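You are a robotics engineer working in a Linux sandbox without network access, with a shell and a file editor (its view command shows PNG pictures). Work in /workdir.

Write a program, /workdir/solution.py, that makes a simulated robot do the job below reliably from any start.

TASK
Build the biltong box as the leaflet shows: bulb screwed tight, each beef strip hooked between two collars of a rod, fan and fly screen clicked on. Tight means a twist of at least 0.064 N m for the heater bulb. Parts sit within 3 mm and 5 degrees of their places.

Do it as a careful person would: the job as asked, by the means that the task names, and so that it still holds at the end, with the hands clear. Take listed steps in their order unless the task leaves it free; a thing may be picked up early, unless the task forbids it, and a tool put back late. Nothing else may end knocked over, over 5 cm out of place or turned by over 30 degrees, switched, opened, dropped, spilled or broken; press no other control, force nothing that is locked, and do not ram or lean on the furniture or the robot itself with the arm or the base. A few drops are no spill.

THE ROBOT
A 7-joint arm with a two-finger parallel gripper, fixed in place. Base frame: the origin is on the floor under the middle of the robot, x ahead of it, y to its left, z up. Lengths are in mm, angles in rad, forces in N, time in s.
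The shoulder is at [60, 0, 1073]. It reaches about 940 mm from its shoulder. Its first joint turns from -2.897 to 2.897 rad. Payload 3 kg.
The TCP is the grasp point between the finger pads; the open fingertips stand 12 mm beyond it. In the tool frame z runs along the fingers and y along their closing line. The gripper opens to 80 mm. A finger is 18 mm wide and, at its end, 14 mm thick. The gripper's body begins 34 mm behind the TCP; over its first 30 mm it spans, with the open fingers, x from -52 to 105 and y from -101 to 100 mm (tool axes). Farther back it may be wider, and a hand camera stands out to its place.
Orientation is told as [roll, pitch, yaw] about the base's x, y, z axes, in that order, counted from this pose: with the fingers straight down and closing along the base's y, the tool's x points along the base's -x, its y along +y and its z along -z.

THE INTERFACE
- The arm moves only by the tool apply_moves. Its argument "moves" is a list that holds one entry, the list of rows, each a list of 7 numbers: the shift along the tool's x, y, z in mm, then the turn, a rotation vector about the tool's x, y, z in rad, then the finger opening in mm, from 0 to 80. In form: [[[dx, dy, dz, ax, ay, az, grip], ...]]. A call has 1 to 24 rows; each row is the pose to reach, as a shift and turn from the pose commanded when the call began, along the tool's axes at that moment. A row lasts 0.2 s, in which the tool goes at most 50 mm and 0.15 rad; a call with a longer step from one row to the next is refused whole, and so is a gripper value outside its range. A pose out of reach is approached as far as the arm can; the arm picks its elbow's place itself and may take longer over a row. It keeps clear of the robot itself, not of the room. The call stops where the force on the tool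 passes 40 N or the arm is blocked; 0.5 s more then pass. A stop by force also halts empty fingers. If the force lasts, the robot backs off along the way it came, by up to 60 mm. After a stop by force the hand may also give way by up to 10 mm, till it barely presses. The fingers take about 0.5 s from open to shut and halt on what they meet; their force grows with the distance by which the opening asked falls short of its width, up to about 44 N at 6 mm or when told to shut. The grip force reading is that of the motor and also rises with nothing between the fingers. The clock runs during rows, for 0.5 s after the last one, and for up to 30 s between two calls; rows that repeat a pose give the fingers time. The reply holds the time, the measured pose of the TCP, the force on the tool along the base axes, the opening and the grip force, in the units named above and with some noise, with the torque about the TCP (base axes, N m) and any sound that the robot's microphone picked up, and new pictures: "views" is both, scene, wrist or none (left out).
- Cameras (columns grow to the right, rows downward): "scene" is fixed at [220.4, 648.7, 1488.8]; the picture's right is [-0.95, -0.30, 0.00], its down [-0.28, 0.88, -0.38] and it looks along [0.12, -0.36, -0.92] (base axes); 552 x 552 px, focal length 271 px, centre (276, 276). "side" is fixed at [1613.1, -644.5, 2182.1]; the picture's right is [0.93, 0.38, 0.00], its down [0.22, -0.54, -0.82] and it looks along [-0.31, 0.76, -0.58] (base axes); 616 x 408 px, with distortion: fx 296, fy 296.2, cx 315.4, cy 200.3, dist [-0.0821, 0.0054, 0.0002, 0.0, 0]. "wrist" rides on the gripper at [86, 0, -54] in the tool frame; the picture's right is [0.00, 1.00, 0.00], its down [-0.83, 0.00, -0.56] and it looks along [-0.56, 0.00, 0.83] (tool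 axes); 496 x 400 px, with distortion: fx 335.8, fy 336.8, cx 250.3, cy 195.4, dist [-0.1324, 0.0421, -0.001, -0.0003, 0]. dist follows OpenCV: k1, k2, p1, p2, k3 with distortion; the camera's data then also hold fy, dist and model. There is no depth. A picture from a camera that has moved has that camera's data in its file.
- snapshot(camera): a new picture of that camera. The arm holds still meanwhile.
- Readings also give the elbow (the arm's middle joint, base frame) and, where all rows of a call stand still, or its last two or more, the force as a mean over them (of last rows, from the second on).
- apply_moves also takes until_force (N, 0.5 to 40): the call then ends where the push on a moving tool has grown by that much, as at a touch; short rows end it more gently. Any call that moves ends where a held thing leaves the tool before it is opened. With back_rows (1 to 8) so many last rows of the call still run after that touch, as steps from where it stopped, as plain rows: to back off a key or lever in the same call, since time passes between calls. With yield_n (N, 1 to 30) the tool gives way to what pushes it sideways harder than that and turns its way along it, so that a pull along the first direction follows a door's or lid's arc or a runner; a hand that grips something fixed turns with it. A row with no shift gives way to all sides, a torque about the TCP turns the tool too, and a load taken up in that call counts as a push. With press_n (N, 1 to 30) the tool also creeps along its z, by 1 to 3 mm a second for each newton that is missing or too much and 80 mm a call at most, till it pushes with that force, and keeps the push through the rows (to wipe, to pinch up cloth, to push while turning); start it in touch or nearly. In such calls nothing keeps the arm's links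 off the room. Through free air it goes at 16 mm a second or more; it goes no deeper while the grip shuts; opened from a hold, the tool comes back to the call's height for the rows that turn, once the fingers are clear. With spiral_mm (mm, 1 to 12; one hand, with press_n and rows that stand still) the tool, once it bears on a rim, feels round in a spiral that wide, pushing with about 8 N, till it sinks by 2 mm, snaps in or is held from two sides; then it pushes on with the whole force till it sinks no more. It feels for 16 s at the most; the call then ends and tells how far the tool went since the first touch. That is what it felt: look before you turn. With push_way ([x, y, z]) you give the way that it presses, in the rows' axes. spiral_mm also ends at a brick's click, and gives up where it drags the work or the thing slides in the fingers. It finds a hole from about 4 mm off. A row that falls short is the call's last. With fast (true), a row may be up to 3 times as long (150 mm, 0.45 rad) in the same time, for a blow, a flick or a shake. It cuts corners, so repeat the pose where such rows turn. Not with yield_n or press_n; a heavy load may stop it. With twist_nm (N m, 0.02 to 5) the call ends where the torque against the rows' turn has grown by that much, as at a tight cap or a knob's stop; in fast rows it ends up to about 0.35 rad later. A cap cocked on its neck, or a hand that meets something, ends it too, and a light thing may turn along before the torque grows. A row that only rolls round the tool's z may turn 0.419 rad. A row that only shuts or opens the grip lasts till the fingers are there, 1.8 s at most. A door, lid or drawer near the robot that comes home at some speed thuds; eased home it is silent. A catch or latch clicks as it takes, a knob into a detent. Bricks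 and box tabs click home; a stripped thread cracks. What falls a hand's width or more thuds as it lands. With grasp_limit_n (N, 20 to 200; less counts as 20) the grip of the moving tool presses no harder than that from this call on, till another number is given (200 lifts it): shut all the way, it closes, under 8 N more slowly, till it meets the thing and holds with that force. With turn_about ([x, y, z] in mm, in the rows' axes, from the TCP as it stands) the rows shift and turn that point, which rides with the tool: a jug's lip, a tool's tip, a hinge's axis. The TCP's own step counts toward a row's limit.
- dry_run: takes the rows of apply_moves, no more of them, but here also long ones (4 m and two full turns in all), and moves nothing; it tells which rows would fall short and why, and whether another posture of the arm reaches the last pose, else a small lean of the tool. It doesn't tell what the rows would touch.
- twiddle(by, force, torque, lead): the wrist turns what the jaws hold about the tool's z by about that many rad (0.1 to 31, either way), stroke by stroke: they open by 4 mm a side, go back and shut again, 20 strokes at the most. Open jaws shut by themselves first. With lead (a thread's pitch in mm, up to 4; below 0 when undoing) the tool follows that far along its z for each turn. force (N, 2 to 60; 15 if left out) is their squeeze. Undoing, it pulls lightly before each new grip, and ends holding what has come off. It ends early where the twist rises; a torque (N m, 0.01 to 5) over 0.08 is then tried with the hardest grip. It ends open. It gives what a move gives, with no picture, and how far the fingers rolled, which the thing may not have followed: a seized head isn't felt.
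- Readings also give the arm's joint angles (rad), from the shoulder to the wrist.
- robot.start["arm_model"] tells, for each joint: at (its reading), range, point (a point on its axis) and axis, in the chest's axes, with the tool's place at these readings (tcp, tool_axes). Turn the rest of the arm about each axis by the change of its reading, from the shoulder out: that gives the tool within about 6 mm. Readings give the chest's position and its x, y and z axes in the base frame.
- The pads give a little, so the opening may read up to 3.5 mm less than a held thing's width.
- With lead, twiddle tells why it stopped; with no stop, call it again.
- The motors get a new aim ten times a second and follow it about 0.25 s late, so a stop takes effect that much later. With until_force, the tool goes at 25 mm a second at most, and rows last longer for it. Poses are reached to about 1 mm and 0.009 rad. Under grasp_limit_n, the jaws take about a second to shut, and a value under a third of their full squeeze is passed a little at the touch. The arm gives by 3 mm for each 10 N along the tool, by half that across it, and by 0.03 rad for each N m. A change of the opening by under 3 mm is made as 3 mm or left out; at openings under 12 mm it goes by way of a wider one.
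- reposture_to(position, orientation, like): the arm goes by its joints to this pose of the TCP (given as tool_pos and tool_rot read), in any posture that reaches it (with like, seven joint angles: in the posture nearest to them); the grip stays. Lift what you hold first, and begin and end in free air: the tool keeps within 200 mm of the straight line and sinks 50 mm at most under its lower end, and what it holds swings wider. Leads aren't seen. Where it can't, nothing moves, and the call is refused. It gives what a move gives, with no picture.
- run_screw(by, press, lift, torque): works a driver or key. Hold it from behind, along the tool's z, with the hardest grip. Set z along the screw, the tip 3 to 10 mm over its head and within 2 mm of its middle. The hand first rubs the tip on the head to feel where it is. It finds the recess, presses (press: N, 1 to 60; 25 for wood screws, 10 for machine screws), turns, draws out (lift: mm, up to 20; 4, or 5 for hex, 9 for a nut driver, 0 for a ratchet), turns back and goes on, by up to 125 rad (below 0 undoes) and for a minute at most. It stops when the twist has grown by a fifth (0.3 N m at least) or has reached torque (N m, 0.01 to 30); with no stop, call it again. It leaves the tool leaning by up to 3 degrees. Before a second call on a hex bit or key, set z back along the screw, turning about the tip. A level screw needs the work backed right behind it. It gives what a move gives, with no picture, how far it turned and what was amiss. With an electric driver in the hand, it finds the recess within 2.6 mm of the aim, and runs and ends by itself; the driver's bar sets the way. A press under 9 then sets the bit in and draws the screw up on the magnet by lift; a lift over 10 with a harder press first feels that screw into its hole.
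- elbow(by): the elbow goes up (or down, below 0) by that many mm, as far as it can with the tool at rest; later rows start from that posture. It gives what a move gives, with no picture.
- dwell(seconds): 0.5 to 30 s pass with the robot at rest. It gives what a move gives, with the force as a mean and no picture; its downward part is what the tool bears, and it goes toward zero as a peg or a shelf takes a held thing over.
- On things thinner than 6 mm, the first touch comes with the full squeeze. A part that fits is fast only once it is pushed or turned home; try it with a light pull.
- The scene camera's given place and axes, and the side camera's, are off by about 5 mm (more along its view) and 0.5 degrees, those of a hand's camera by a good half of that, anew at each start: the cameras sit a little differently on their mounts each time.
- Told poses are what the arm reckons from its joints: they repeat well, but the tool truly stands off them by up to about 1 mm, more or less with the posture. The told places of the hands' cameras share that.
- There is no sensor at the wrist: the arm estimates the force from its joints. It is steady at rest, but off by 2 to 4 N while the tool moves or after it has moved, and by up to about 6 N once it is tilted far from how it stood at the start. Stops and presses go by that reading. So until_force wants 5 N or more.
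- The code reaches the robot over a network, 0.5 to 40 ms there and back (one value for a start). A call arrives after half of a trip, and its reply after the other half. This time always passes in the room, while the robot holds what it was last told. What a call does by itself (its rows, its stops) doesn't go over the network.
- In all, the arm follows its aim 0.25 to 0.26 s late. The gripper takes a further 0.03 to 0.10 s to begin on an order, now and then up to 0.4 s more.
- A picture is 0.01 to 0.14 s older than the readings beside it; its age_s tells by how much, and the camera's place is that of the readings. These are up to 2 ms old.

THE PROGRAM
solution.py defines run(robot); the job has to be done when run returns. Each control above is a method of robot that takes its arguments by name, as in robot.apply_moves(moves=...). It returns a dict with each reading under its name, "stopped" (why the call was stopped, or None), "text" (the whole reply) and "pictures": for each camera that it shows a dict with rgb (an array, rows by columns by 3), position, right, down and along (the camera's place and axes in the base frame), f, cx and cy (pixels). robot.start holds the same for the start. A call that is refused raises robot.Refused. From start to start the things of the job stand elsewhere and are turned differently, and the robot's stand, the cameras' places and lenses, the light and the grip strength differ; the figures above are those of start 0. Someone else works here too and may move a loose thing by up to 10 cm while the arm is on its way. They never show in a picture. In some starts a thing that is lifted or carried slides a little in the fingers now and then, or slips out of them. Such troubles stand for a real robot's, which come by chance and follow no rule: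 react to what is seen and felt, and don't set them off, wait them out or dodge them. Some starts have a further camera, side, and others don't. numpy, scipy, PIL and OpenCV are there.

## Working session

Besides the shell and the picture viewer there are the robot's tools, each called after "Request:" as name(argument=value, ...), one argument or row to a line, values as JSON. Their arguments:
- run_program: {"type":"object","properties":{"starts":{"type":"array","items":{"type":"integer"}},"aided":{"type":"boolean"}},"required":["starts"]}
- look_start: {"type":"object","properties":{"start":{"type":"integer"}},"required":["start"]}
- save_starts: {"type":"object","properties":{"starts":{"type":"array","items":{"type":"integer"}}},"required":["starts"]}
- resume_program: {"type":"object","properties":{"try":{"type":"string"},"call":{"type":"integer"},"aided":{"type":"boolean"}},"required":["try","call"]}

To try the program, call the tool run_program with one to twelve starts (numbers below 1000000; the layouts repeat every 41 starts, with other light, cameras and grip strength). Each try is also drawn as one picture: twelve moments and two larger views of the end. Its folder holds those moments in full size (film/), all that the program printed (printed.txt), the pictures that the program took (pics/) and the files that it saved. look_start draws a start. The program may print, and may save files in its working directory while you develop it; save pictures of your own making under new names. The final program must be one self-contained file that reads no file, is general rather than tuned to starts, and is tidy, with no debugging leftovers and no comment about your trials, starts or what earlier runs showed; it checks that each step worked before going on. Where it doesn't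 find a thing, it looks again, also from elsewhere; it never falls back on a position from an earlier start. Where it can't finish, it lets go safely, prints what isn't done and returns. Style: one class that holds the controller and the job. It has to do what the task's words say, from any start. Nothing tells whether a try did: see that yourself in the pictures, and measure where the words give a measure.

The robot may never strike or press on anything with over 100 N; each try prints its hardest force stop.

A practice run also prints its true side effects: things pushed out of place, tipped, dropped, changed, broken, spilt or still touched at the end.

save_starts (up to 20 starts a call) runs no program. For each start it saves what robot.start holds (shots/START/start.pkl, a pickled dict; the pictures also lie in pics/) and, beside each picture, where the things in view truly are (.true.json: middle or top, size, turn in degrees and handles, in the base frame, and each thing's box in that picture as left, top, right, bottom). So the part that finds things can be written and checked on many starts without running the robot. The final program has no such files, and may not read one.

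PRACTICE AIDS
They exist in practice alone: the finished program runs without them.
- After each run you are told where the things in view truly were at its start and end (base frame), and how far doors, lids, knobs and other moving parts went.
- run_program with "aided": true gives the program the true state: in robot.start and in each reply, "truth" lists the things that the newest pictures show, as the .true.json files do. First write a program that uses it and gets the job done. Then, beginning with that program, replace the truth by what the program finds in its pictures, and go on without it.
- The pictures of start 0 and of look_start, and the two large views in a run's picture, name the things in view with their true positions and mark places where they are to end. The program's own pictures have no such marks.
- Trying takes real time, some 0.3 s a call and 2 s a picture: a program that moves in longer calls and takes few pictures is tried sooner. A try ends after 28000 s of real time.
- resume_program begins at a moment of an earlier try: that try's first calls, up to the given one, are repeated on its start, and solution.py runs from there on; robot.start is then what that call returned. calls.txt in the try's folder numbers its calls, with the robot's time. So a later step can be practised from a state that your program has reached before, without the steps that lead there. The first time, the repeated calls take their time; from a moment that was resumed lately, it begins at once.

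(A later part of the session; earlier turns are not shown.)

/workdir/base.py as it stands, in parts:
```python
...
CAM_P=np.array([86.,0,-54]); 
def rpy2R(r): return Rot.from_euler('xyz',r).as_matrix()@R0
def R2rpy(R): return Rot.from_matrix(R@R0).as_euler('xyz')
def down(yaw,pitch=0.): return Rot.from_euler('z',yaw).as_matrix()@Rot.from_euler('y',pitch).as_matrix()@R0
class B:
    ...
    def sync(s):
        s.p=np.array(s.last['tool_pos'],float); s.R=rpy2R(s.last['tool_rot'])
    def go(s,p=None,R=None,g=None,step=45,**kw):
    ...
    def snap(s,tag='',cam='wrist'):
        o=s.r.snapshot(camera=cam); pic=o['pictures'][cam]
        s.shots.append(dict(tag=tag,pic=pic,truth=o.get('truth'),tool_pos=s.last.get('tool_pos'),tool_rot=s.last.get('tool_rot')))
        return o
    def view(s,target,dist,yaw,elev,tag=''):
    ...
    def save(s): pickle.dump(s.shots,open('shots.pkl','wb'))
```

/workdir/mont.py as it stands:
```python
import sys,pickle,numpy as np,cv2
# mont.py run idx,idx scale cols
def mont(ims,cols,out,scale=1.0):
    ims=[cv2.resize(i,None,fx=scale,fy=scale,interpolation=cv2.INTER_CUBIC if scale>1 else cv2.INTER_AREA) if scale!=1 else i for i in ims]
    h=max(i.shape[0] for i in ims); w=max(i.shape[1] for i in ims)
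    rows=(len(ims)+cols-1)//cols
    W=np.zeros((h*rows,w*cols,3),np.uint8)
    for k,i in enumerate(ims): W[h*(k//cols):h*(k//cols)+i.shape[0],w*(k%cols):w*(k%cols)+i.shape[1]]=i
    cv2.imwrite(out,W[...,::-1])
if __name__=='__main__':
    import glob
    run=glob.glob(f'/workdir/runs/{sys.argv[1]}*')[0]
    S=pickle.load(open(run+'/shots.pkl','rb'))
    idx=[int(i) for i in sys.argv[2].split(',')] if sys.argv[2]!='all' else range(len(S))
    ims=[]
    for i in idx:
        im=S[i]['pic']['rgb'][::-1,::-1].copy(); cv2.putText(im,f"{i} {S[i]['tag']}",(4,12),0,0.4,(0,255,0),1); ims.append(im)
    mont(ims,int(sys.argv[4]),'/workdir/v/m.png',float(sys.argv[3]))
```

View /workdir/v/m.png

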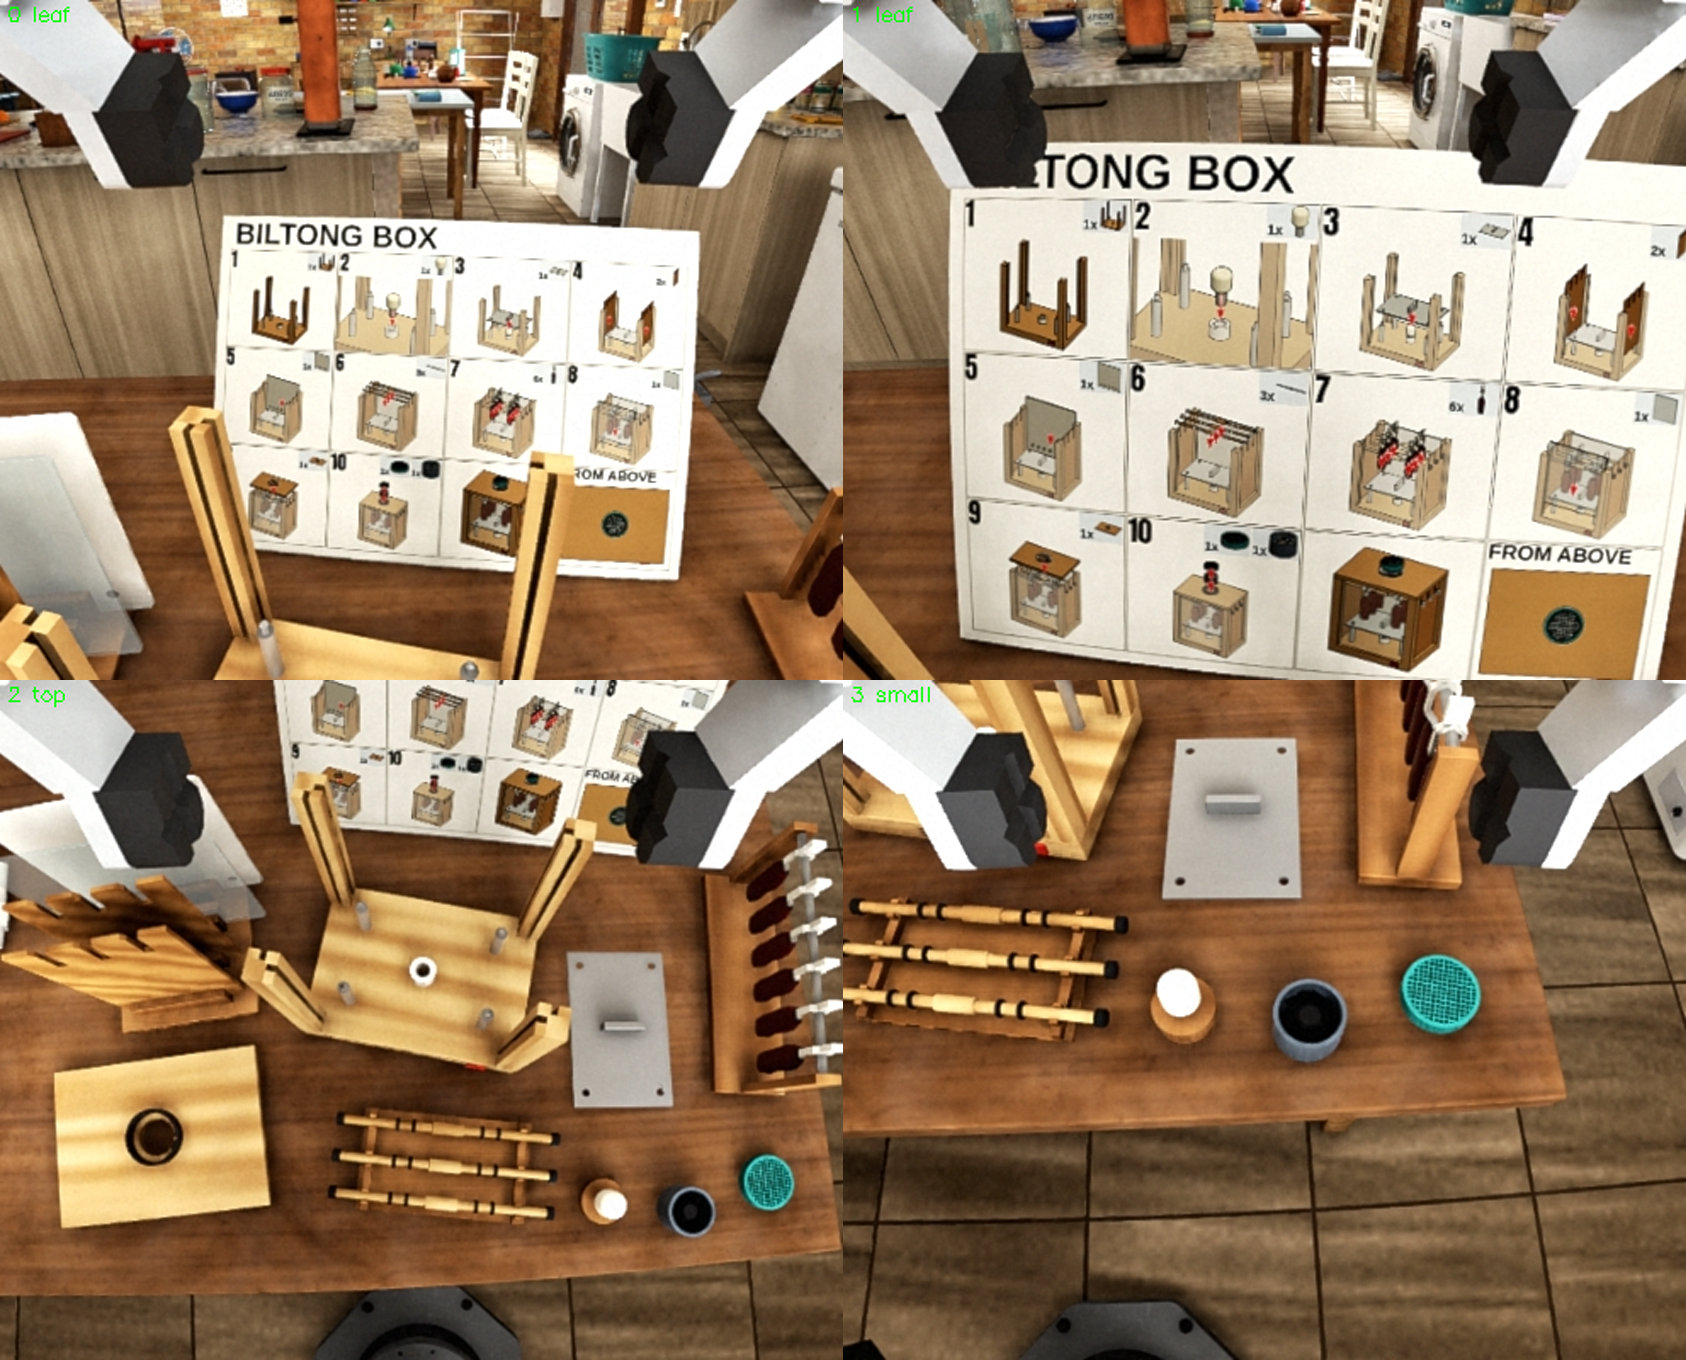

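```bash
cd /workdir; cat > tl.py <<'E'
import numpy as np, cv2, pickle, glob, json
from mont import mont
np.set_printoptions(precision=2,suppress=True,linewidth=160)
def load(run): return pickle.load(open(sorted(glob.glob(f'/workdir/runs/{run}*'))[0]+'/shots.pkl','rb'))
def K(p): return np.array([[p['f'],0,p['cx']],[0,p.get('fy',p['f']),p['cy']],[0,0,1.]])
def Rc(p):
    M=np.array([p['right'],p['down'],p['along']],float); u,_,v=np.linalg.svd(M); return u@v
def ray(p,uv):
    x=cv2.undistortPoints(np.array(uv,float).reshape(-1,1,2),K(p),np.array(p.get('dist',[0.]*5))).reshape(-1,2)
    d=np.c_[x,np.ones(len(x))]@Rc(p); return d/np.linalg.norm(d,axis=1)[:,None]
def tri(obs):
    A=np.zeros((3,3));b=np.zeros(3)
    for p,uv in obs:
        d=ray(p,uv)[0]; M=np.eye(3)-np.outer(d,d); A+=M; b+=M@p['position']
    return np.linalg.solve(A,b)
def onz(p,uv,z):
    d=ray(p,uv); return p['position']+d*((z-p['position'][2])/d[:,2])[:,None]
def unflip(u,v,s=1.7,ox=0,oy=0): return (495-((u-ox+.5)/s-.5),399-((v-oy+.5)/s-.5))
E
python3 - <<'E'
from tl import *
S=load('004')
a,b,c=S[0]['pic'],S[1]['pic'],S[2]['pic']
print(tri([(a,unflip(224,215)),(b,unflip(950,142,ox=843))]))
print(tri([(a,unflip(614,523)),(b,unflip(1562,625,ox=843))]))
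print(tri([(a,unflip(393,300)),(b,unflip(1221,277,ox=843))]))
print(tri([(a,unflip(384,487)),(b,unflip(1210,569,ox=843)),(c,unflip(433,779,oy=680))]))
print(onz(c,unflip(290,825,oy=680),740),onz(c,unflip(630,855,oy=680),740))
for uv in [(605,1203),(688,1212),(768,1182)]: print(onz(c,unflip(*uv,oy=680),755))
E
python3 - <<'E'
from PIL import Image
W=Image.new('RGB',(1600,800))
W.paste(Image.open('/workdir/shots/2/pics/000_scene.png').crop((70,240,250,420)).resize((800,800),Image.LANCZOS),(0,0))
W.paste(Image.open('/workdir/shots/6/pics/000_scene.png').crop((0,200,240,440)).resize((800,800),Image.LANCZOS),(800,0))
W.save('/workdir/v/a.png')
E
```

```text
[ 690.44  784.37 1012.01]
[810.23 435.91 787.23]
[756.62 644.48 951.12]
[698.36 603.43 804.47]
[[577.89 713.94 740.  ]] [[813.04 400.09 740.  ]]
[[491.8 188.5 755. ]]
[[540.98 116.68 755.  ]]
[[620.78  68.27 755.  ]]
```

View /workdir/v/a.png

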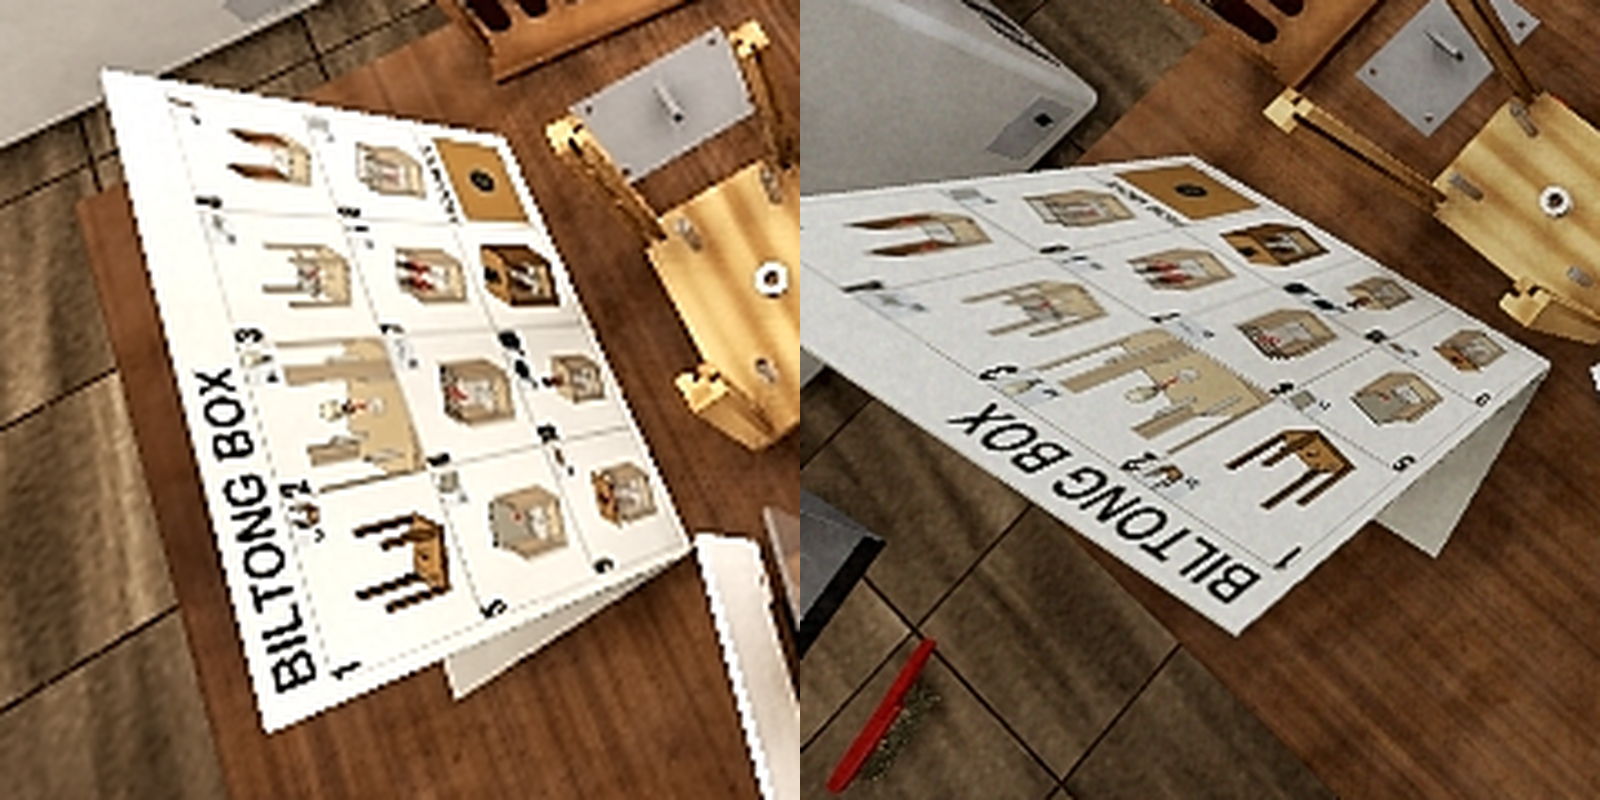

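```bash
cd /workdir; cat base.py > solution.py; cat >> solution.py <<'E'
def run(robot):
    b=B(robot); D=np.radians
    b.go([300,350,1200],down(D(45)))
    BL=np.array([578,714,740.]); eu=np.array([0.6,-0.8,0]); ev=np.array([0.8*.44,0.6*.44,0.9])
    for u,v,d,e in [(100,215,190,40),(290,215,190,40),(290,130,215,55),(100,130,215,55),(130,50,275,70),(290,50,275,70)]:
        b.view(BL+u*eu+v*ev,d,D(37),D(e),'leaf'); b.go(b.p+[-20,-15,30])
    def V(t,d,y,e,tag,safe=1080):
        R=down(D(y),D(e)-np.arctan2(0.8271,0.562)); p=np.array(t,float)-R@np.array([-0.562,0,0.8271])*d-R@CAM_P
        if b.p[2]<safe: b.go([*b.p[:2],safe])
        b.go([*p[:2],max(safe,p[2])],R)
        b.view(t,d,D(y),D(e),tag)
    # frame
    for y in (31,121,211): V([539,481,900],260,y,85,'frame')
    V([539,481,850],380,31,45,'frame')
    V([539,481,760],330,31,88,'frame')
    V([426,539,960],160,31,85,'post')
    V([426,539,960],160,121,60,'post')
    # panels
    V([380,680,900],300,51,40,'panel')
    V([380,680,900],300,51,85,'panel')
    V([380,680,900],300,141,70,'panel')
    # lid
    V([235,572,760],200,50,88,'lid')
    V([235,572,760],170,50,50,'lid')
    # rods
    V([412,338,760],220,36,88,'rods')
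    V([412,338,760],200,36,50,'rods')
    V([492,188,760],160,36,50,'bulb')
    V([541,117,760],160,36,50,'fan')
    V([541,117,760],160,36,88,'fan')
    V([620,68,750],160,36,50,'screen')
    V([702,161,870],170,39,45,'hook')
    V([731,184,870],170,39,85,'hook')
    V([760,208,870],170,-45,50,'hook')
    V([641,292,750],330,42,75,'plate')
    b.save()
E
```

```text
(no output)
```

Request:
run_program(
  starts=[0],
)

```text
start 0: the program ran to its end; ended at 120 s after 104 calls; force stops 0; side effects: none; picture: runs/005_start0/film.png
truly, at the start (base frame, mm): biltong box frame middle [539.0, 481.0, 852.0], turned -59.0 degrees; drip plate middle [641.0, 292.0, 749.0], turned 42.0 degrees; notched end panel middle [356.0, 651.0, 852.0], turned -39.0 degrees; notched end panel middle [381.0, 682.0, 852.0], turned -39.0 degrees; clear front panel middle [406.0, 713.0, 852.0], turned -39.0 degrees; white back panel middle [432.0, 744.0, 852.0], turned -39.0 degrees; hanging rod middle [383.0, 316.0, 758.0], turned -54.0 degrees; hanging rod middle [412.0, 338.0, 758.0], turned -54.0 degrees; hanging rod middle [441.0, 359.0, 758.0], turned -54.0 degrees; hooked beef strip middle [702.0, 161.0, 828.0], turned 39.0 degrees; hooked beef strip middle [731.0, 184.0, 828.0], turned 39.0 degrees; hooked beef strip middle [760.0, 208.0, 828.0], turned 39.0 degrees; hooked beef strip middle [789.0, 231.0, 828.0], turned 39.0 degrees; hooked beef strip middle [818.0, 254.0, 828.0], turned 39.0 degrees; hooked beef strip middle [846.0, 277.0, 828.0], turned 39.0 degrees; biltong box lid middle [235.0, 572.0, 754.0], turned -40.0 degrees
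truly, at the end (base frame, mm): biltong box frame middle [539.0, 481.0, 852.0], turned -59.0 degrees; drip plate middle [641.0, 292.0, 749.0], turned 42.0 degrees; notched end panel middle [356.0, 651.0, 852.0], turned -39.0 degrees; notched end panel middle [381.0, 682.0, 852.0], turned -39.0 degrees; clear front panel middle [406.0, 713.0, 852.0], turned -39.0 degrees; white back panel middle [432.0, 744.0, 852.0], turned -39.0 degrees; hanging rod middle [383.0, 316.0, 758.0], turned -54.0 degrees; hanging rod middle [412.0, 338.0, 758.0], turned -54.0 degrees; hanging rod middle [441.0, 359.0, 758.0], turned -54.0 degrees; hooked beef strip middle [702.0, 161.0, 828.0], turned 39.0 degrees; hooked beef strip middle [731.0, 184.0, 828.0], turned 39.0 degrees; hooked beef strip middle [760.0, 208.0, 828.0], turned 39.0 degrees; hooked beef strip middle [789.0, 231.0, 828.0], turned 39.0 degrees; hooked beef strip middle [818.0, 254.0, 828.0], turned 39.0 degrees; hooked beef strip middle [846.0, 277.0, 828.0], turned 39.0 degrees; biltong box lid middle [235.0, 572.0, 754.0], turned -40.0 degrees
8] [0.796, 0.126, 0.171, 1.852, -0.569, 1.278, -0.922]
frame [ 517.  468. 1070.] [459.0, 389.0, 1104.2] [-0.022, 0.684, -2.599] [0.908, -0.209, -0.171, 2.461, -0.56, 0.243, -2.463]
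frame [ 390.  391. 1082.] [395.0, 347.9, 1102.1] [0.526, 0.141, -0.908] [2.307, -1.566, -1.091, 2.506, -1.564, 1.466, -3.643]
frame [567. 498. 998.] [400.1, 347.7, 1093.9] [0.525, 0.141, -0.916] [2.381, -1.724, -1.082, 2.51, -1.667, 1.611, -3.648]
post [ 456.  557. 1030.] [437.8, 458.6, 1151.4] [0.518, 0.098, -0.946] [2.618, -1.227, -1.18, 2.094, -1.482, 1.377, -3.625]
post [ 425.  541. 1038.] [423.2, 475.8, 1154.2] [0.508, 0.056, -0.911] [2.756, -1.361, -1.126, 2.059, -1.592, 1.564, -3.639]
panel [ 297.  577. 1064.] [534.4, 436.7, 1221.4] [0.175, 0.199, -2.17] [2.857, -1.037, -1.257, 1.506, -1.276, 1.758, -2.763]
panel [ 394.  698. 1110.] [444.5, 305.9, 1191.0] [0.309, 0.967, -1.944] [1.997, -1.478, -1.054, 2.574, -1.754, 0.995, -2.529]
panel [ 405.  660. 1108.] [434.8, 329.4, 1193.8] [0.59, 0.387, -0.955] [2.361, -1.717, -0.927, 2.367, -1.506, 1.497, -3.641]
lid [259. 600. 868.] [674.7, 395.7, 1049.8] [-0.405, 1.079, -3.035] [2.489, -1.438, -1.567, 1.939, -2.423, 0.805, -1.768]
lid [223. 558. 845.] [728.1, 421.2, 1059.3] [-0.211, 0.443, -2.772] [2.822, -1.34, -1.522, 1.377, -1.473, 1.189, -2.468]
rods [441. 359. 888.] [537.9, 546.8, 1305.3] [-0.463, 0.899, 3.048] [2.855, -0.62, -1.56, 1.607, -1.468, 0.969, -1.672]
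rods [382. 316. 868.] [631.9, 566.5, 1329.9] [-0.33, 0.533, -3.037] [0.942, 0.768, -0.447, 0.504, 0.311, 1.285, -2.618]
bulb [482. 181. 838.] [632.2, 567.1, 1328.8] [-0.33, 0.531, -3.037] [0.904, 0.777, -0.351, 0.475, 0.236, 1.295, -2.599]
fan [531. 110. 838.] [634.4, 570.7, 1322.3] [-0.335, 0.536, -3.03] [0.88, 0.737, -0.232, 0.559, 0.136, 1.234, -2.592]
fan [572. 140. 828.] [599.8, 572.7, 1282.7] [-0.707, 1.124, 2.772] [1.047, 0.323, -0.278, 1.504, -1.18, 0.37, -1.463]
screen [610.  61. 828.] [557.5, 608.8, 1382.5] [-0.345, 0.621, -3.065] [0.974, 0.714, -0.138, 0.452, -0.086, 1.302, -2.436]
hook [682. 145. 953.] [431.9, 548.2, 1365.2] [-0.291, 0.555, -2.974] [1.194, 0.04, -0.18, 1.484, -0.213, 1.035, -2.323]
hook [757. 205. 950.] [360.9, 543.1, 1299.3] [-0.716, 1.183, 2.787] [1.028, -0.182, 0.147, 2.04, -1.431, 0.731, -1.194]
hook [747. 221. 955.] [363.3, 524.0, 1297.7] [-0.795, -0.246, 2.044] [1.07, -0.232, 0.01, 2.044, -0.489, 0.597, -0.559]
plate [625. 277. 989.] [423.6, 404.4, 1330.8] [-0.456, 1.063, 3.102] [1.138, -0.475, -0.232, 2.246, -1.121, 0.513, -1.728]
```

```bash
cd /workdir; head -12 runs/005_start0/printed.txt; python3 mont.py 005 0,1,2,3,4,5 1.6 2
```

```text
leaf [ 675.  662. 1027.] [622.4, 616.5, 1050.6] [-0.005, -0.235, 0.666] [0.897, 1.129, -0.225, 0.412, 0.166, 1.377, 0.143]
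leaf [ 789.  510. 1027.] [738.5, 468.4, 1051.7] [-0.005, -0.234, 0.666] [0.698, 0.913, -0.204, 0.799, 0.185, 1.208, -0.122]
leaf [769. 494. 980.] [717.0, 449.7, 1019.2] [-0.002, -0.024, 0.667] [0.649, 1.115, -0.185, 0.452, 0.168, 1.557, -0.098]
leaf [655. 646. 980.] [618.2, 566.0, 1024.3] [-0.002, -0.022, 0.667] [0.826, 1.087, -0.11, 0.487, 0.094, 1.548, 0.106]
leaf [654. 609. 970.] [606.0, 541.1, 1038.3] [-0.007, 0.077, 0.667] [0.794, 1.066, -0.045, 0.463, 0.042, 1.688, 0.106]
leaf [750. 481. 970.] [703.5, 416.0, 1038.8] [-0.007, 0.077, 0.667] [0.599, 0.967, -0.052, 0.644, 0.028, 1.606, -0.101]
frame [ 561.  494. 1070.] [503.5, 416.0, 1112.7] [0.014, 0.342, 0.571] [0.723, 0.405, 0.009, 1.363, 0.065, 1.709, 0.161]
frame [ 526.  503. 1070.] [467.7, 424.7, 1108.3] [-0.192, 0.491, 2.038] [0.796, 0.126, 0.171, 1.852, -0.569, 1.278, -0.922]
frame [ 517.  468. 1070.] [459.0, 389.0, 1104.2] [-0.022, 0.684, -2.599] [0.908, -0.209, -0.171, 2.461, -0.56, 0.243, -2.463]
frame [ 390.  391. 1082.] [395.0, 347.9, 1102.1] [0.526, 0.141, -0.908] [2.307, -1.566, -1.091, 2.506, -1.564, 1.466, -3.643]
frame [567. 498. 998.] [400.1, 347.7, 1093.9] [0.525, 0.141, -0.916] [2.381, -1.724, -1.082, 2.51, -1.667, 1.611, -3.648]
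post [ 456.  557. 1030.] [437.8, 458.6, 1151.4] [0.518, 0.098, -0.946] [2.618, -1.227, -1.18, 2.094, -1.482, 1.377, -3.625]
```

View /workdir/v/m.png

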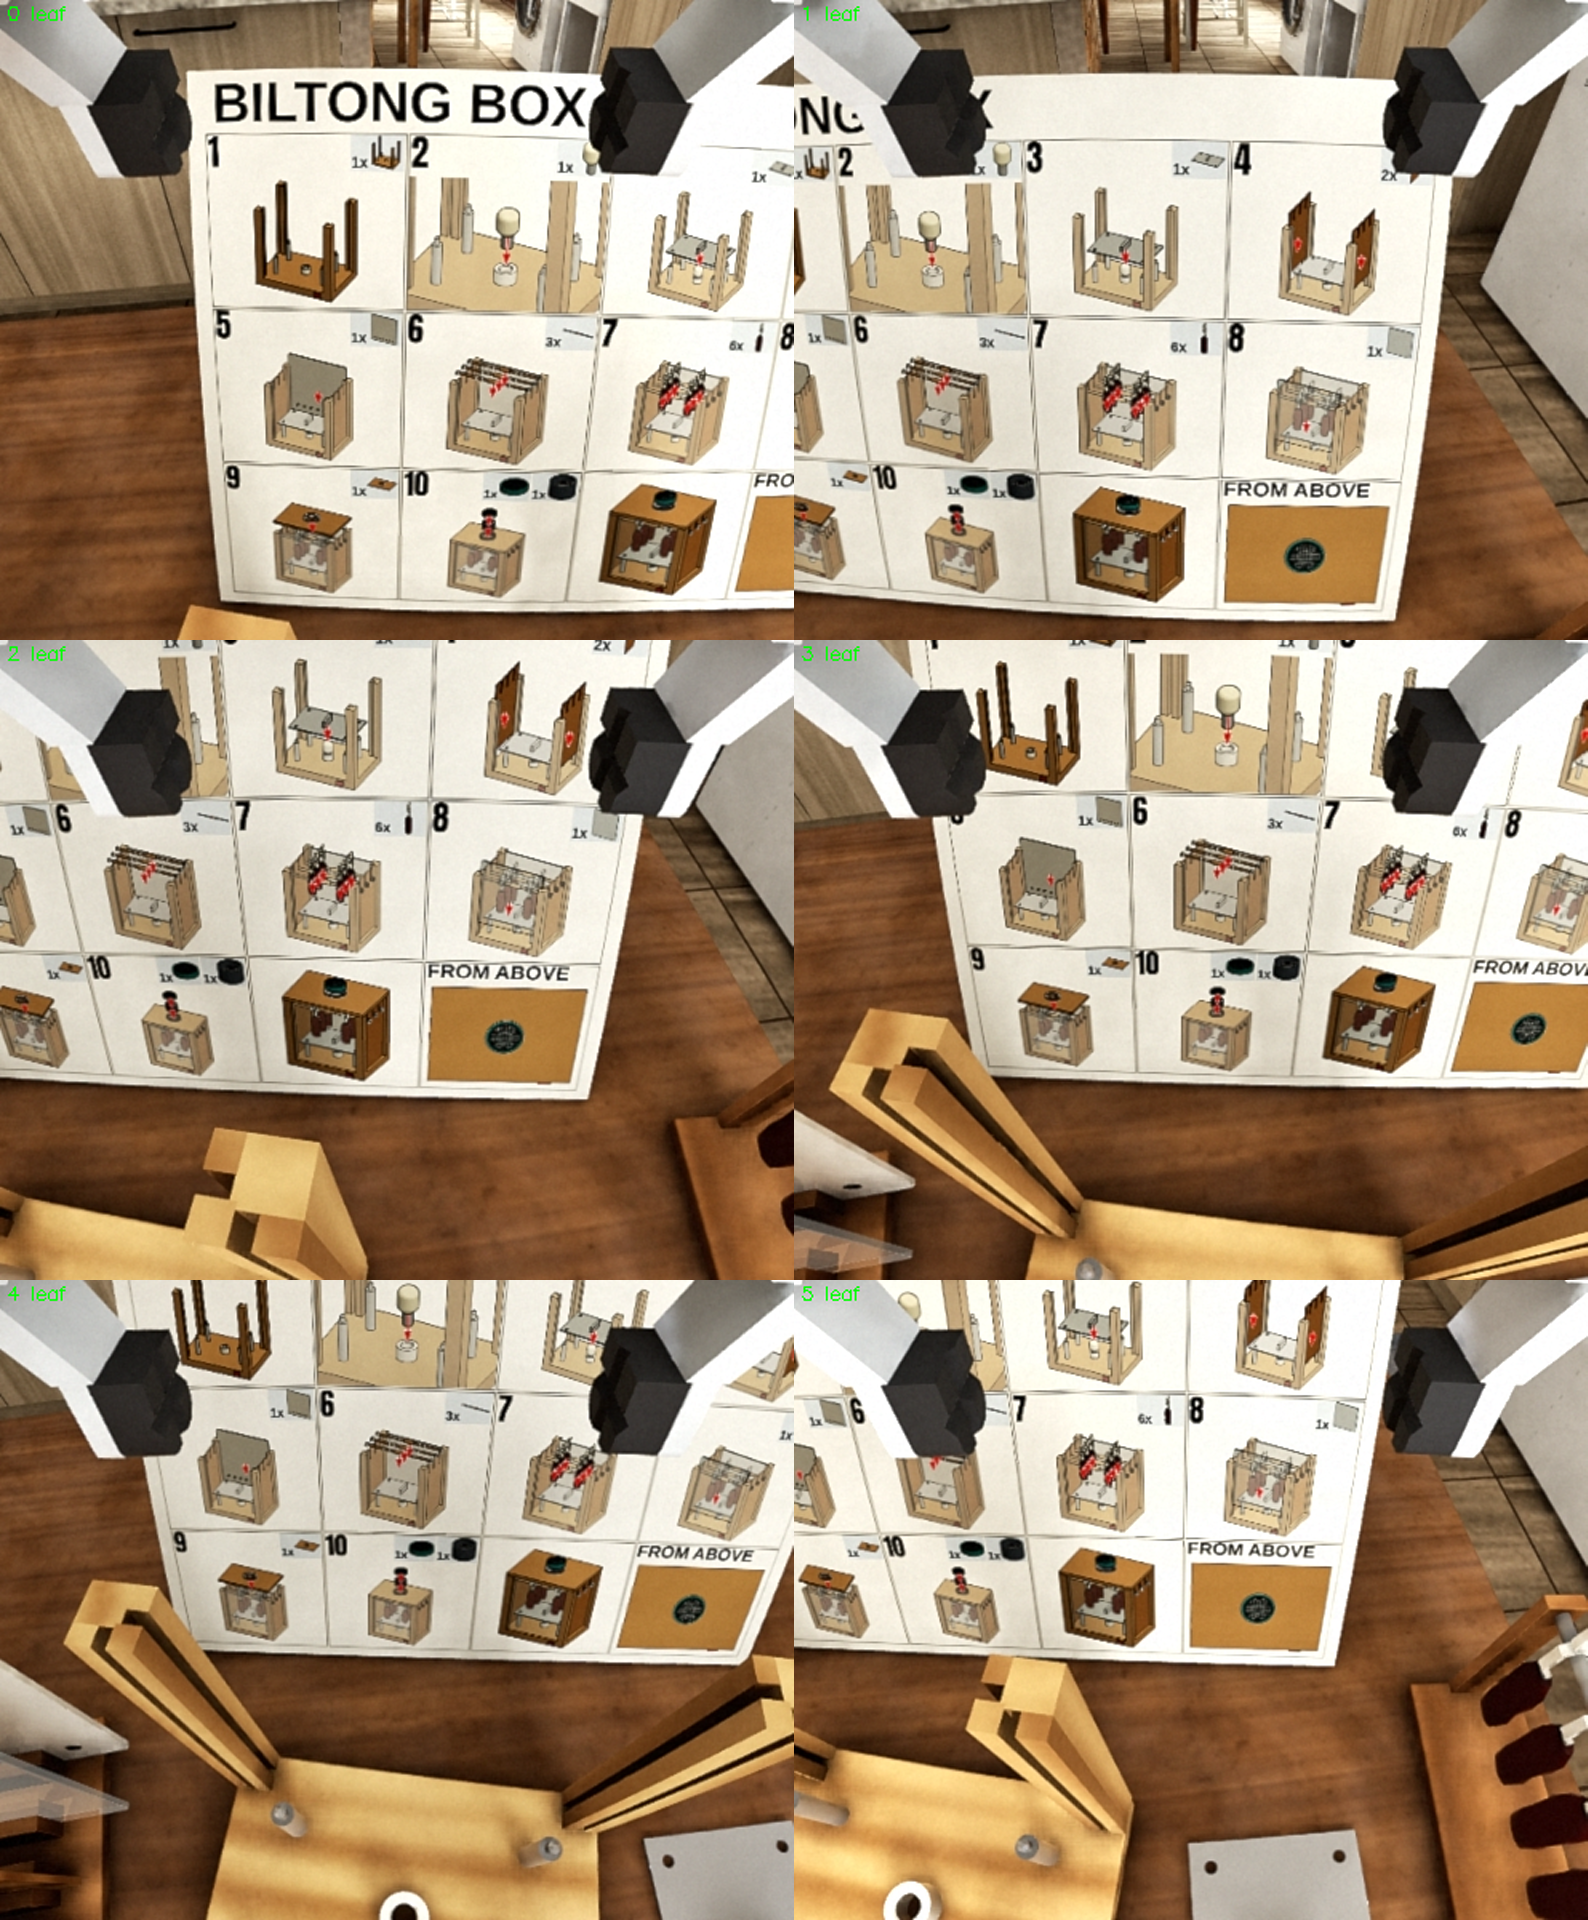

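```bash
cd /workdir; cat > truth.py <<'E'
import json,glob,numpy as np
def truth(s):
    d={}
    for f in glob.glob(f'/workdir/shots/{s}/pics/*.true.json'):
        for t in json.load(open(f))['things']:
            d[(t['name'],tuple(t['centre']))]=t
    out={}
    for k,t in sorted(d.items()): out.setdefault(k[0],[]).append(t)
    return out
E
python3 - <<'E'
from truth import *
import pickle
for s in range(20):
    T=truth(s); st=pickle.load(open(f'shots/{s}/start.pkl','rb'))
    line=f'{s:2d} ch{st["chest position"][2]:.0f} '
    for n,ab in [('biltong box frame','F'),('white back panel','W'),('notched end panel','E'),('biltong box lid','L'),('drip plate','P'),('hanging rod','R'),('hooked beef strip','S')]:
        if n not in T: line+=f' {ab} none';continue
        ts=sorted(T[n],key=lambda t:np.hypot(t['centre'][0]-60,t['centre'][1])); t=ts[-1]; c=t['centre']
        line+=f" |{ab}{len(ts)} r{np.hypot(c[0]-60,c[1]):.0f} a{np.degrees(np.arctan2(c[1],c[0]-60)):.0f} y{t['yaw']:.0f}"
    print(line, T['biltong box frame'][0]['foot_top_z'], set(T)-{'biltong box frame','white back panel','notched end panel','biltong box lid','drip plate','hanging rod','hooked beef strip','clear front panel'})
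print({(k,tuple(t['size'])) for s in range(20) for k,v in truth(s).items() for t in v})
E
```

```text
 0 ch1073  |F1 r679 a45 y-59 |W1 r832 a63 y-39 |E2 r754 a65 y-39 |L1 r598 a73 y-40 |P1 r650 a27 y42 |R3 r523 a43 y-54 |S6 r833 a19 y39 [740.0, 964.0] set()
 1 ch1073  |F1 r682 a53 y-44 |W1 r851 a68 y-27 |E2 r772 a69 y-27 |L1 r614 a80 y-49 |P1 r640 a31 y-109 |R3 r528 a51 y-30 |S6 r784 a21 y45 [740.0, 964.0] set()
 2 ch1073  |F1 r566 a55 y-45 |W1 r779 a73 y-56 |E2 r718 a77 y-56 |L1 r535 a89 y136 |P1 r567 a33 y47 |R3 r407 a57 y-41 |S6 r707 a23 y40 [740.0, 964.0] set()
 3 ch1073  |F1 r612 a48 y140 |W1 r790 a65 y-57 |E2 r723 a68 y-57 |L1 r557 a82 y150 |P1 r694 a28 y45 |R3 r478 a49 y-53 |S6 r747 a19 y47 [740.0, 964.0] set()
 4 ch1073  |F1 r742 a59 y137 |W1 r910 a71 y-67 |E2 r858 a75 y-67 |L1 r736 a87 y-54 |P1 r764 a40 y46 |R3 r571 a61 y-28 |S6 r795 a30 y39 [740.0, 964.0] set()
 5 ch1073  |F1 r743 a11 y79 |W1 r914 a25 y-88 |E2 r841 a27 y-88 |L1 r704 a38 y-74 |P1 r671 a-6 y0 |R3 r567 a13 y-100 |S6 r784 a-15 y-4 [740.0, 964.0] set()
 6 ch1073  |F1 r669 a45 y-45 |W1 r826 a61 y-74 |E2 r771 a65 y-74 |L1 r578 a76 y-71 |P1 r647 a26 y43 |R3 r507 a47 y-64 |S6 r790 a19 y46 [740.0, 964.0] set()
 7 ch1073  |F1 r561 a50 y-27 |W1 r822 a68 y-48 |E2 r751 a71 y-48 |L1 r534 a85 y-52 |P1 r560 a28 y43 |R3 r402 a51 y-46 |S6 r689 a21 y45 [740.0, 964.0] set()
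 8 ch1073  |F1 r505 a46 y-45 |W1 r736 a67 y-28 |E2 r656 a68 y-28 |L1 r523 a81 y133 |P1 r611 a26 y49 |R3 r384 a46 y-50 |S6 r710 a16 y42 [740.0, 964.0] set()
 9 ch1073  |F1 r553 a39 y-51 |W1 r708 a64 y-15 |E2 r629 a63 y-15 |L1 r487 a78 y-44 |P1 r603 a20 y47 |R3 r401 a44 y-28 |S6 r739 a15 y50 [740.0, 964.0] set()
10 ch1073  |F1 r501 a-52 y-137 |W1 r706 a-30 y-147 |E2 r636 a-26 y-147 |L1 r418 a-13 y136 |P1 r527 a-76 y-41 |R3 r336 a-51 y-133 |S6 r718 a-78 y-47 [740.0, 964.0] set()
11 ch1073  |F1 r582 a57 y-47 |W1 r840 a71 y-30 |E2 r761 a72 y-30 |L1 r562 a86 y-51 |P1 r674 a35 y36 |R3 r456 a57 y-48 |S6 r735 a26 y48 [740.0, 964.0] set()
12 ch1073  |F1 r615 a56 y-52 |W1 r854 a68 y-47 |E2 r783 a70 y-47 |L1 r596 a86 y-29 |P1 r585 a38 y40 |R3 r459 a54 y-45 |S6 r719 a27 y42 [740.0, 964.0] set()
13 ch1073  |F1 r572 a6 y-91 |W1 r794 a25 y-73 |E2 r715 a26 y-73 |L1 r548 a38 y-89 |P1 r546 a-15 y174 |R3 r385 a10 y-96 |S6 r677 a-26 y-9 [740.0, 964.0] set()
14 ch1073  |F1 r494 a-5 y10 |W1 r754 a15 y-100 |E2 r682 a17 y-100 |L1 r433 a32 y-119 |P1 r534 a-26 y20 |R3 r330 a-10 y-80 |S6 r712 a-33 y2 [740.0, 964.0] set()
15 ch1073  |F1 r596 a47 y155 |W1 r850 a63 y-44 |E2 r775 a65 y-44 |L1 r605 a77 y-72 |P1 r619 a25 y45 |R3 r442 a51 y-37 |S6 r768 a20 y42 [740.0, 964.0] set()
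16 ch1073  |F1 r539 a42 y148 |W1 r708 a64 y-50 |E2 r636 a67 y-50 |L1 r486 a77 y139 |P1 r603 a20 y52 |R3 r396 a38 y-47 |S6 r748 a14 y43 [740.0, 964.0] set()
17 ch1073  |F1 r643 a49 y-40 |W1 r840 a64 y-40 |E2 r763 a65 y-40 |L1 r626 a82 y-149 |P1 r662 a29 y47 |R3 r497 a50 y-39 |S6 r801 a21 y42 [740.0, 964.0] set()
18 ch1073  |F1 r671 a56 y-130 |W1 r926 a68 y-46 |E2 r854 a70 y-46 |L1 r750 a84 y-56 |P1 r673 a39 y-127 |R3 r513 a64 y-37 |S6 r755 a30 y44 [740.0, 964.0] set()
19 ch1073  |F1 r539 a5 y-91 |W1 r723 a24 y-92 |E2 r652 a27 y-92 |L1 r516 a43 y-90 |P1 r571 a-16 y-1 |R3 r359 a5 y-92 |S6 r693 a-24 y0 [740.0, 964.0] set()
{('clear front panel', (189.0, 4.0, 200.0)), ('white back panel', (189.0, 4.0, 200.0)), ('drip plate', (166.0, 106.0, 19.0)), ('notched end panel', (129.0, 4.0, 200.0)), ('biltong box frame', (220.0, 163.0, 224.0)), ('biltong box lid', (220.0, 160.0, 28.0)), ('hanging rod', (222.0, 14.0, 14.0)), ('hooked beef strip', (24.0, 19.0, 120.0))}
```

```bash
cd /workdir; cat >> base.py <<'E'
def rodr(a,t):
    K=np.array([[0,-a[2],a[1]],[a[2],0,-a[0]],[-a[1],a[0],0]]); return np.eye(3)+np.sin(t)*K+(1-np.cos(t))*K@K
class Kin:
    def __init__(s,st):
        m=st['arm_model']; s.q0=np.array(m['at']); s.lim=np.array(m['range']); s.pt=np.array(m['point'])+st['chest position']
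        s.ax=np.array(m['axis']); s.ax/=np.linalg.norm(s.ax,axis=1)[:,None]; s.tcp=np.array(m['tcp'])+st['chest position']; s.Rt=np.array(m['tool_axes']).T
    def fk(s,q):
        R=np.eye(3);t=np.zeros(3);P=[];A=[]
        for i in range(7):
            P.append(R@s.pt[i]+t);A.append(R@s.ax[i])
            Ri=rodr(s.ax[i],q[i]-s.q0[i]); t=t+R@(s.pt[i]-Ri@s.pt[i]); R=R@Ri
        p=R@s.tcp+t; P=np.array(P);A=np.array(A)
        return p,R@s.Rt,np.vstack([np.cross(A,p-P).T,A.T*200])
    def ik(s,p,R,q=None):
        az=np.arctan2(p[1],p[0]-60)
        if q is None:
            yaw=np.arctan2(-R[1,0],-R[0,0]); q7=(az-yaw+3.93)%(2*np.pi)-3.93
            q=np.array([az,0.3,0,1.6,0,1.2,q7])
        q=np.array(q,float)
        for k in range(80):
            pp,RR,J=s.fk(q); e=np.r_[p-pp,200*Rot.from_matrix(R@RR.T).as_rotvec()]
            if np.linalg.norm(e)<0.2: return q
            dq=J.T@np.linalg.solve(J@J.T+100*np.eye(6),e); dq*=min(1,0.3/np.abs(dq).max())
            q=np.clip(q+dq,s.lim[:,0]+0.05,s.lim[:,1]-0.05); q[3]=max(q[3],0.5)
        return None
def go2(s,p=None,R=None,g=None,**kw):
    o=B._go(s,p,R,g,**kw)
    if np.linalg.norm(np.array(o['tool_pos'])-s.p)>4 or Rot.from_matrix(rpy2R(o['tool_rot']).T@s.R).magnitude()>0.03:
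        print('SHORT',o['text'][:300]); s.sync()
    return o
B._go=B.go; B.go=go2
def V(b,t,d,y,e,tag,safe=1080):
    D=np.radians
    R=down(D(y),D(e)-np.arctan2(0.8271,0.562)); p=np.array(t,float)-R@np.array([-0.562,0,0.8271])*d-R@CAM_P
    k=Kin(b.r.start); top=np.array([*p[:2],max(safe,p[2])]); q=k.ik(top,R)
    if q is None or k.ik(p,R,q) is None: print('no ik',tag); return
    if b.p[2]<safe: b.go([*b.p[:2],safe])
    try: b.last=b.r.reposture_to(position=[float(x) for x in top],orientation=[float(x) for x in R2rpy(R)],like=[float(x) for x in q])
    except b.r.Refused as ex: print('refused',tag,ex); return
    b.sync(); b.go(p,R); b.snap(tag)
E
python3 - <<'E'
from truth import *
for k,v in truth(9).items(): print(k,[(t['centre'],t['yaw']) for t in v])
from PIL import Image
Image.open('shots/9/pics/000_scene.png').resize((1104,1104),Image.LANCZOS).save('v/a.png')
E
```

```text
biltong box frame [([490.0, 347.0, 852.0], -51.0)]
biltong box lid [([161.0, 476.0, 754.0], -44.0)]
clear front panel [([361.0, 596.0, 852.0], -15.0)]
drip plate [([626.0, 209.0, 749.0], 47.0)]
hanging rod [([313.0, 217.0, 758.0], -28.0), ([330.0, 248.0, 758.0], -28.0), ([347.0, 280.0, 758.0], -28.0)]
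hooked beef strip [([656.0, 48.0, 828.0], 50.0), ([679.0, 76.0, 828.0], 50.0), ([703.0, 104.0, 828.0], 50.0), ([727.0, 133.0, 828.0], 50.0), ([750.0, 161.0, 828.0], 50.0), ([774.0, 190.0, 828.0], 50.0)]
notched end panel [([340.0, 519.0, 852.0], -15.0), ([350.0, 558.0, 852.0], -15.0)]
white back panel [([372.0, 635.0, 852.0], -15.0)]
```

View /workdir/v/a.png

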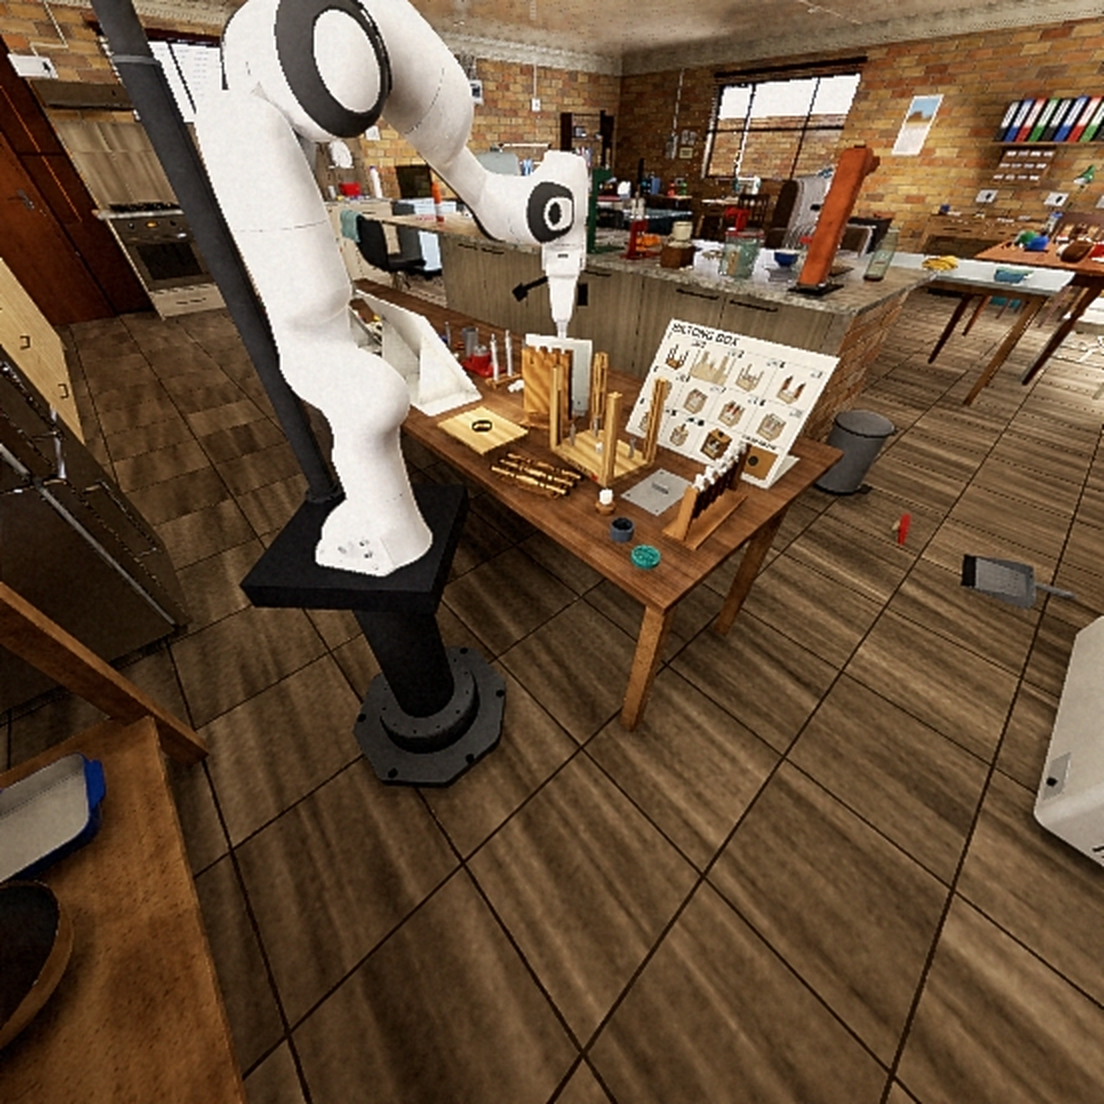

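```bash
cd /workdir; python3 - <<'E'
from tl import *
st=pickle.load(open('shots/9/start.pkl','rb')); p=st['pictures']['scene']
pts=[onz(p,(u/2,v/2),z)[0] for u,v,z in [(606,497,775),(621,525,765),(645,556,748)]]
print(pts)
open('solution.py','w').write(open('base.py').read()+f'''
def run(robot):
    b=B(robot)
    F=[490,347]; bulb={[round(x) for x in pts[0][:2]]}; fan={[round(x) for x in pts[1][:2]]}; scr={[round(x) for x in pts[2][:2]]}
    for y in (39,129,219,-41): V(b,[*F,900],260,y,80,'frame')
    V(b,[*F,850],380,39,45,'frame')
    V(b,[*F,760],300,39,80,'frame')
    V(b,[371,380,960],150,39,80,'post')
    V(b,[371,380,960],150,129,55,'post')
    V(b,[345,540,880],330,75,35,'panel')
    V(b,[350,570,900],260,75,85,'panel')
    V(b,[350,570,880],300,165,60,'panel')
    V(b,[350,570,800],400,150,45,'panel')
    V(b,[161,476,760],190,46,85,'lid')
    V(b,[161,476,760],160,46,45,'lid')
    V(b,[330,248,760],210,62,85,'rods')
    V(b,[330,248,760],190,62,45,'rods')
    V(b,[*bulb,770],150,20,45,'bulb')
    V(b,[*fan,760],150,10,45,'fan')
    V(b,[*fan,760],150,10,85,'fan')
    V(b,[*scr,750],150,0,45,'screen')
    V(b,[656,48,870],150,50,40,'hook')
    V(b,[679,76,870],150,50,85,'hook')
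    V(b,[703,104,870],150,-40,45,'hook')
    V(b,[656,48,860],150,15,25,'hook')
    V(b,[626,209,750],300,47,75,'plate')
    b.save()
''')
E
```

```text
[array([481.67, 120.48, 775.  ]), array([509.66,  38.27, 765.  ]), array([553.3 , -34.12, 748.  ])]
```

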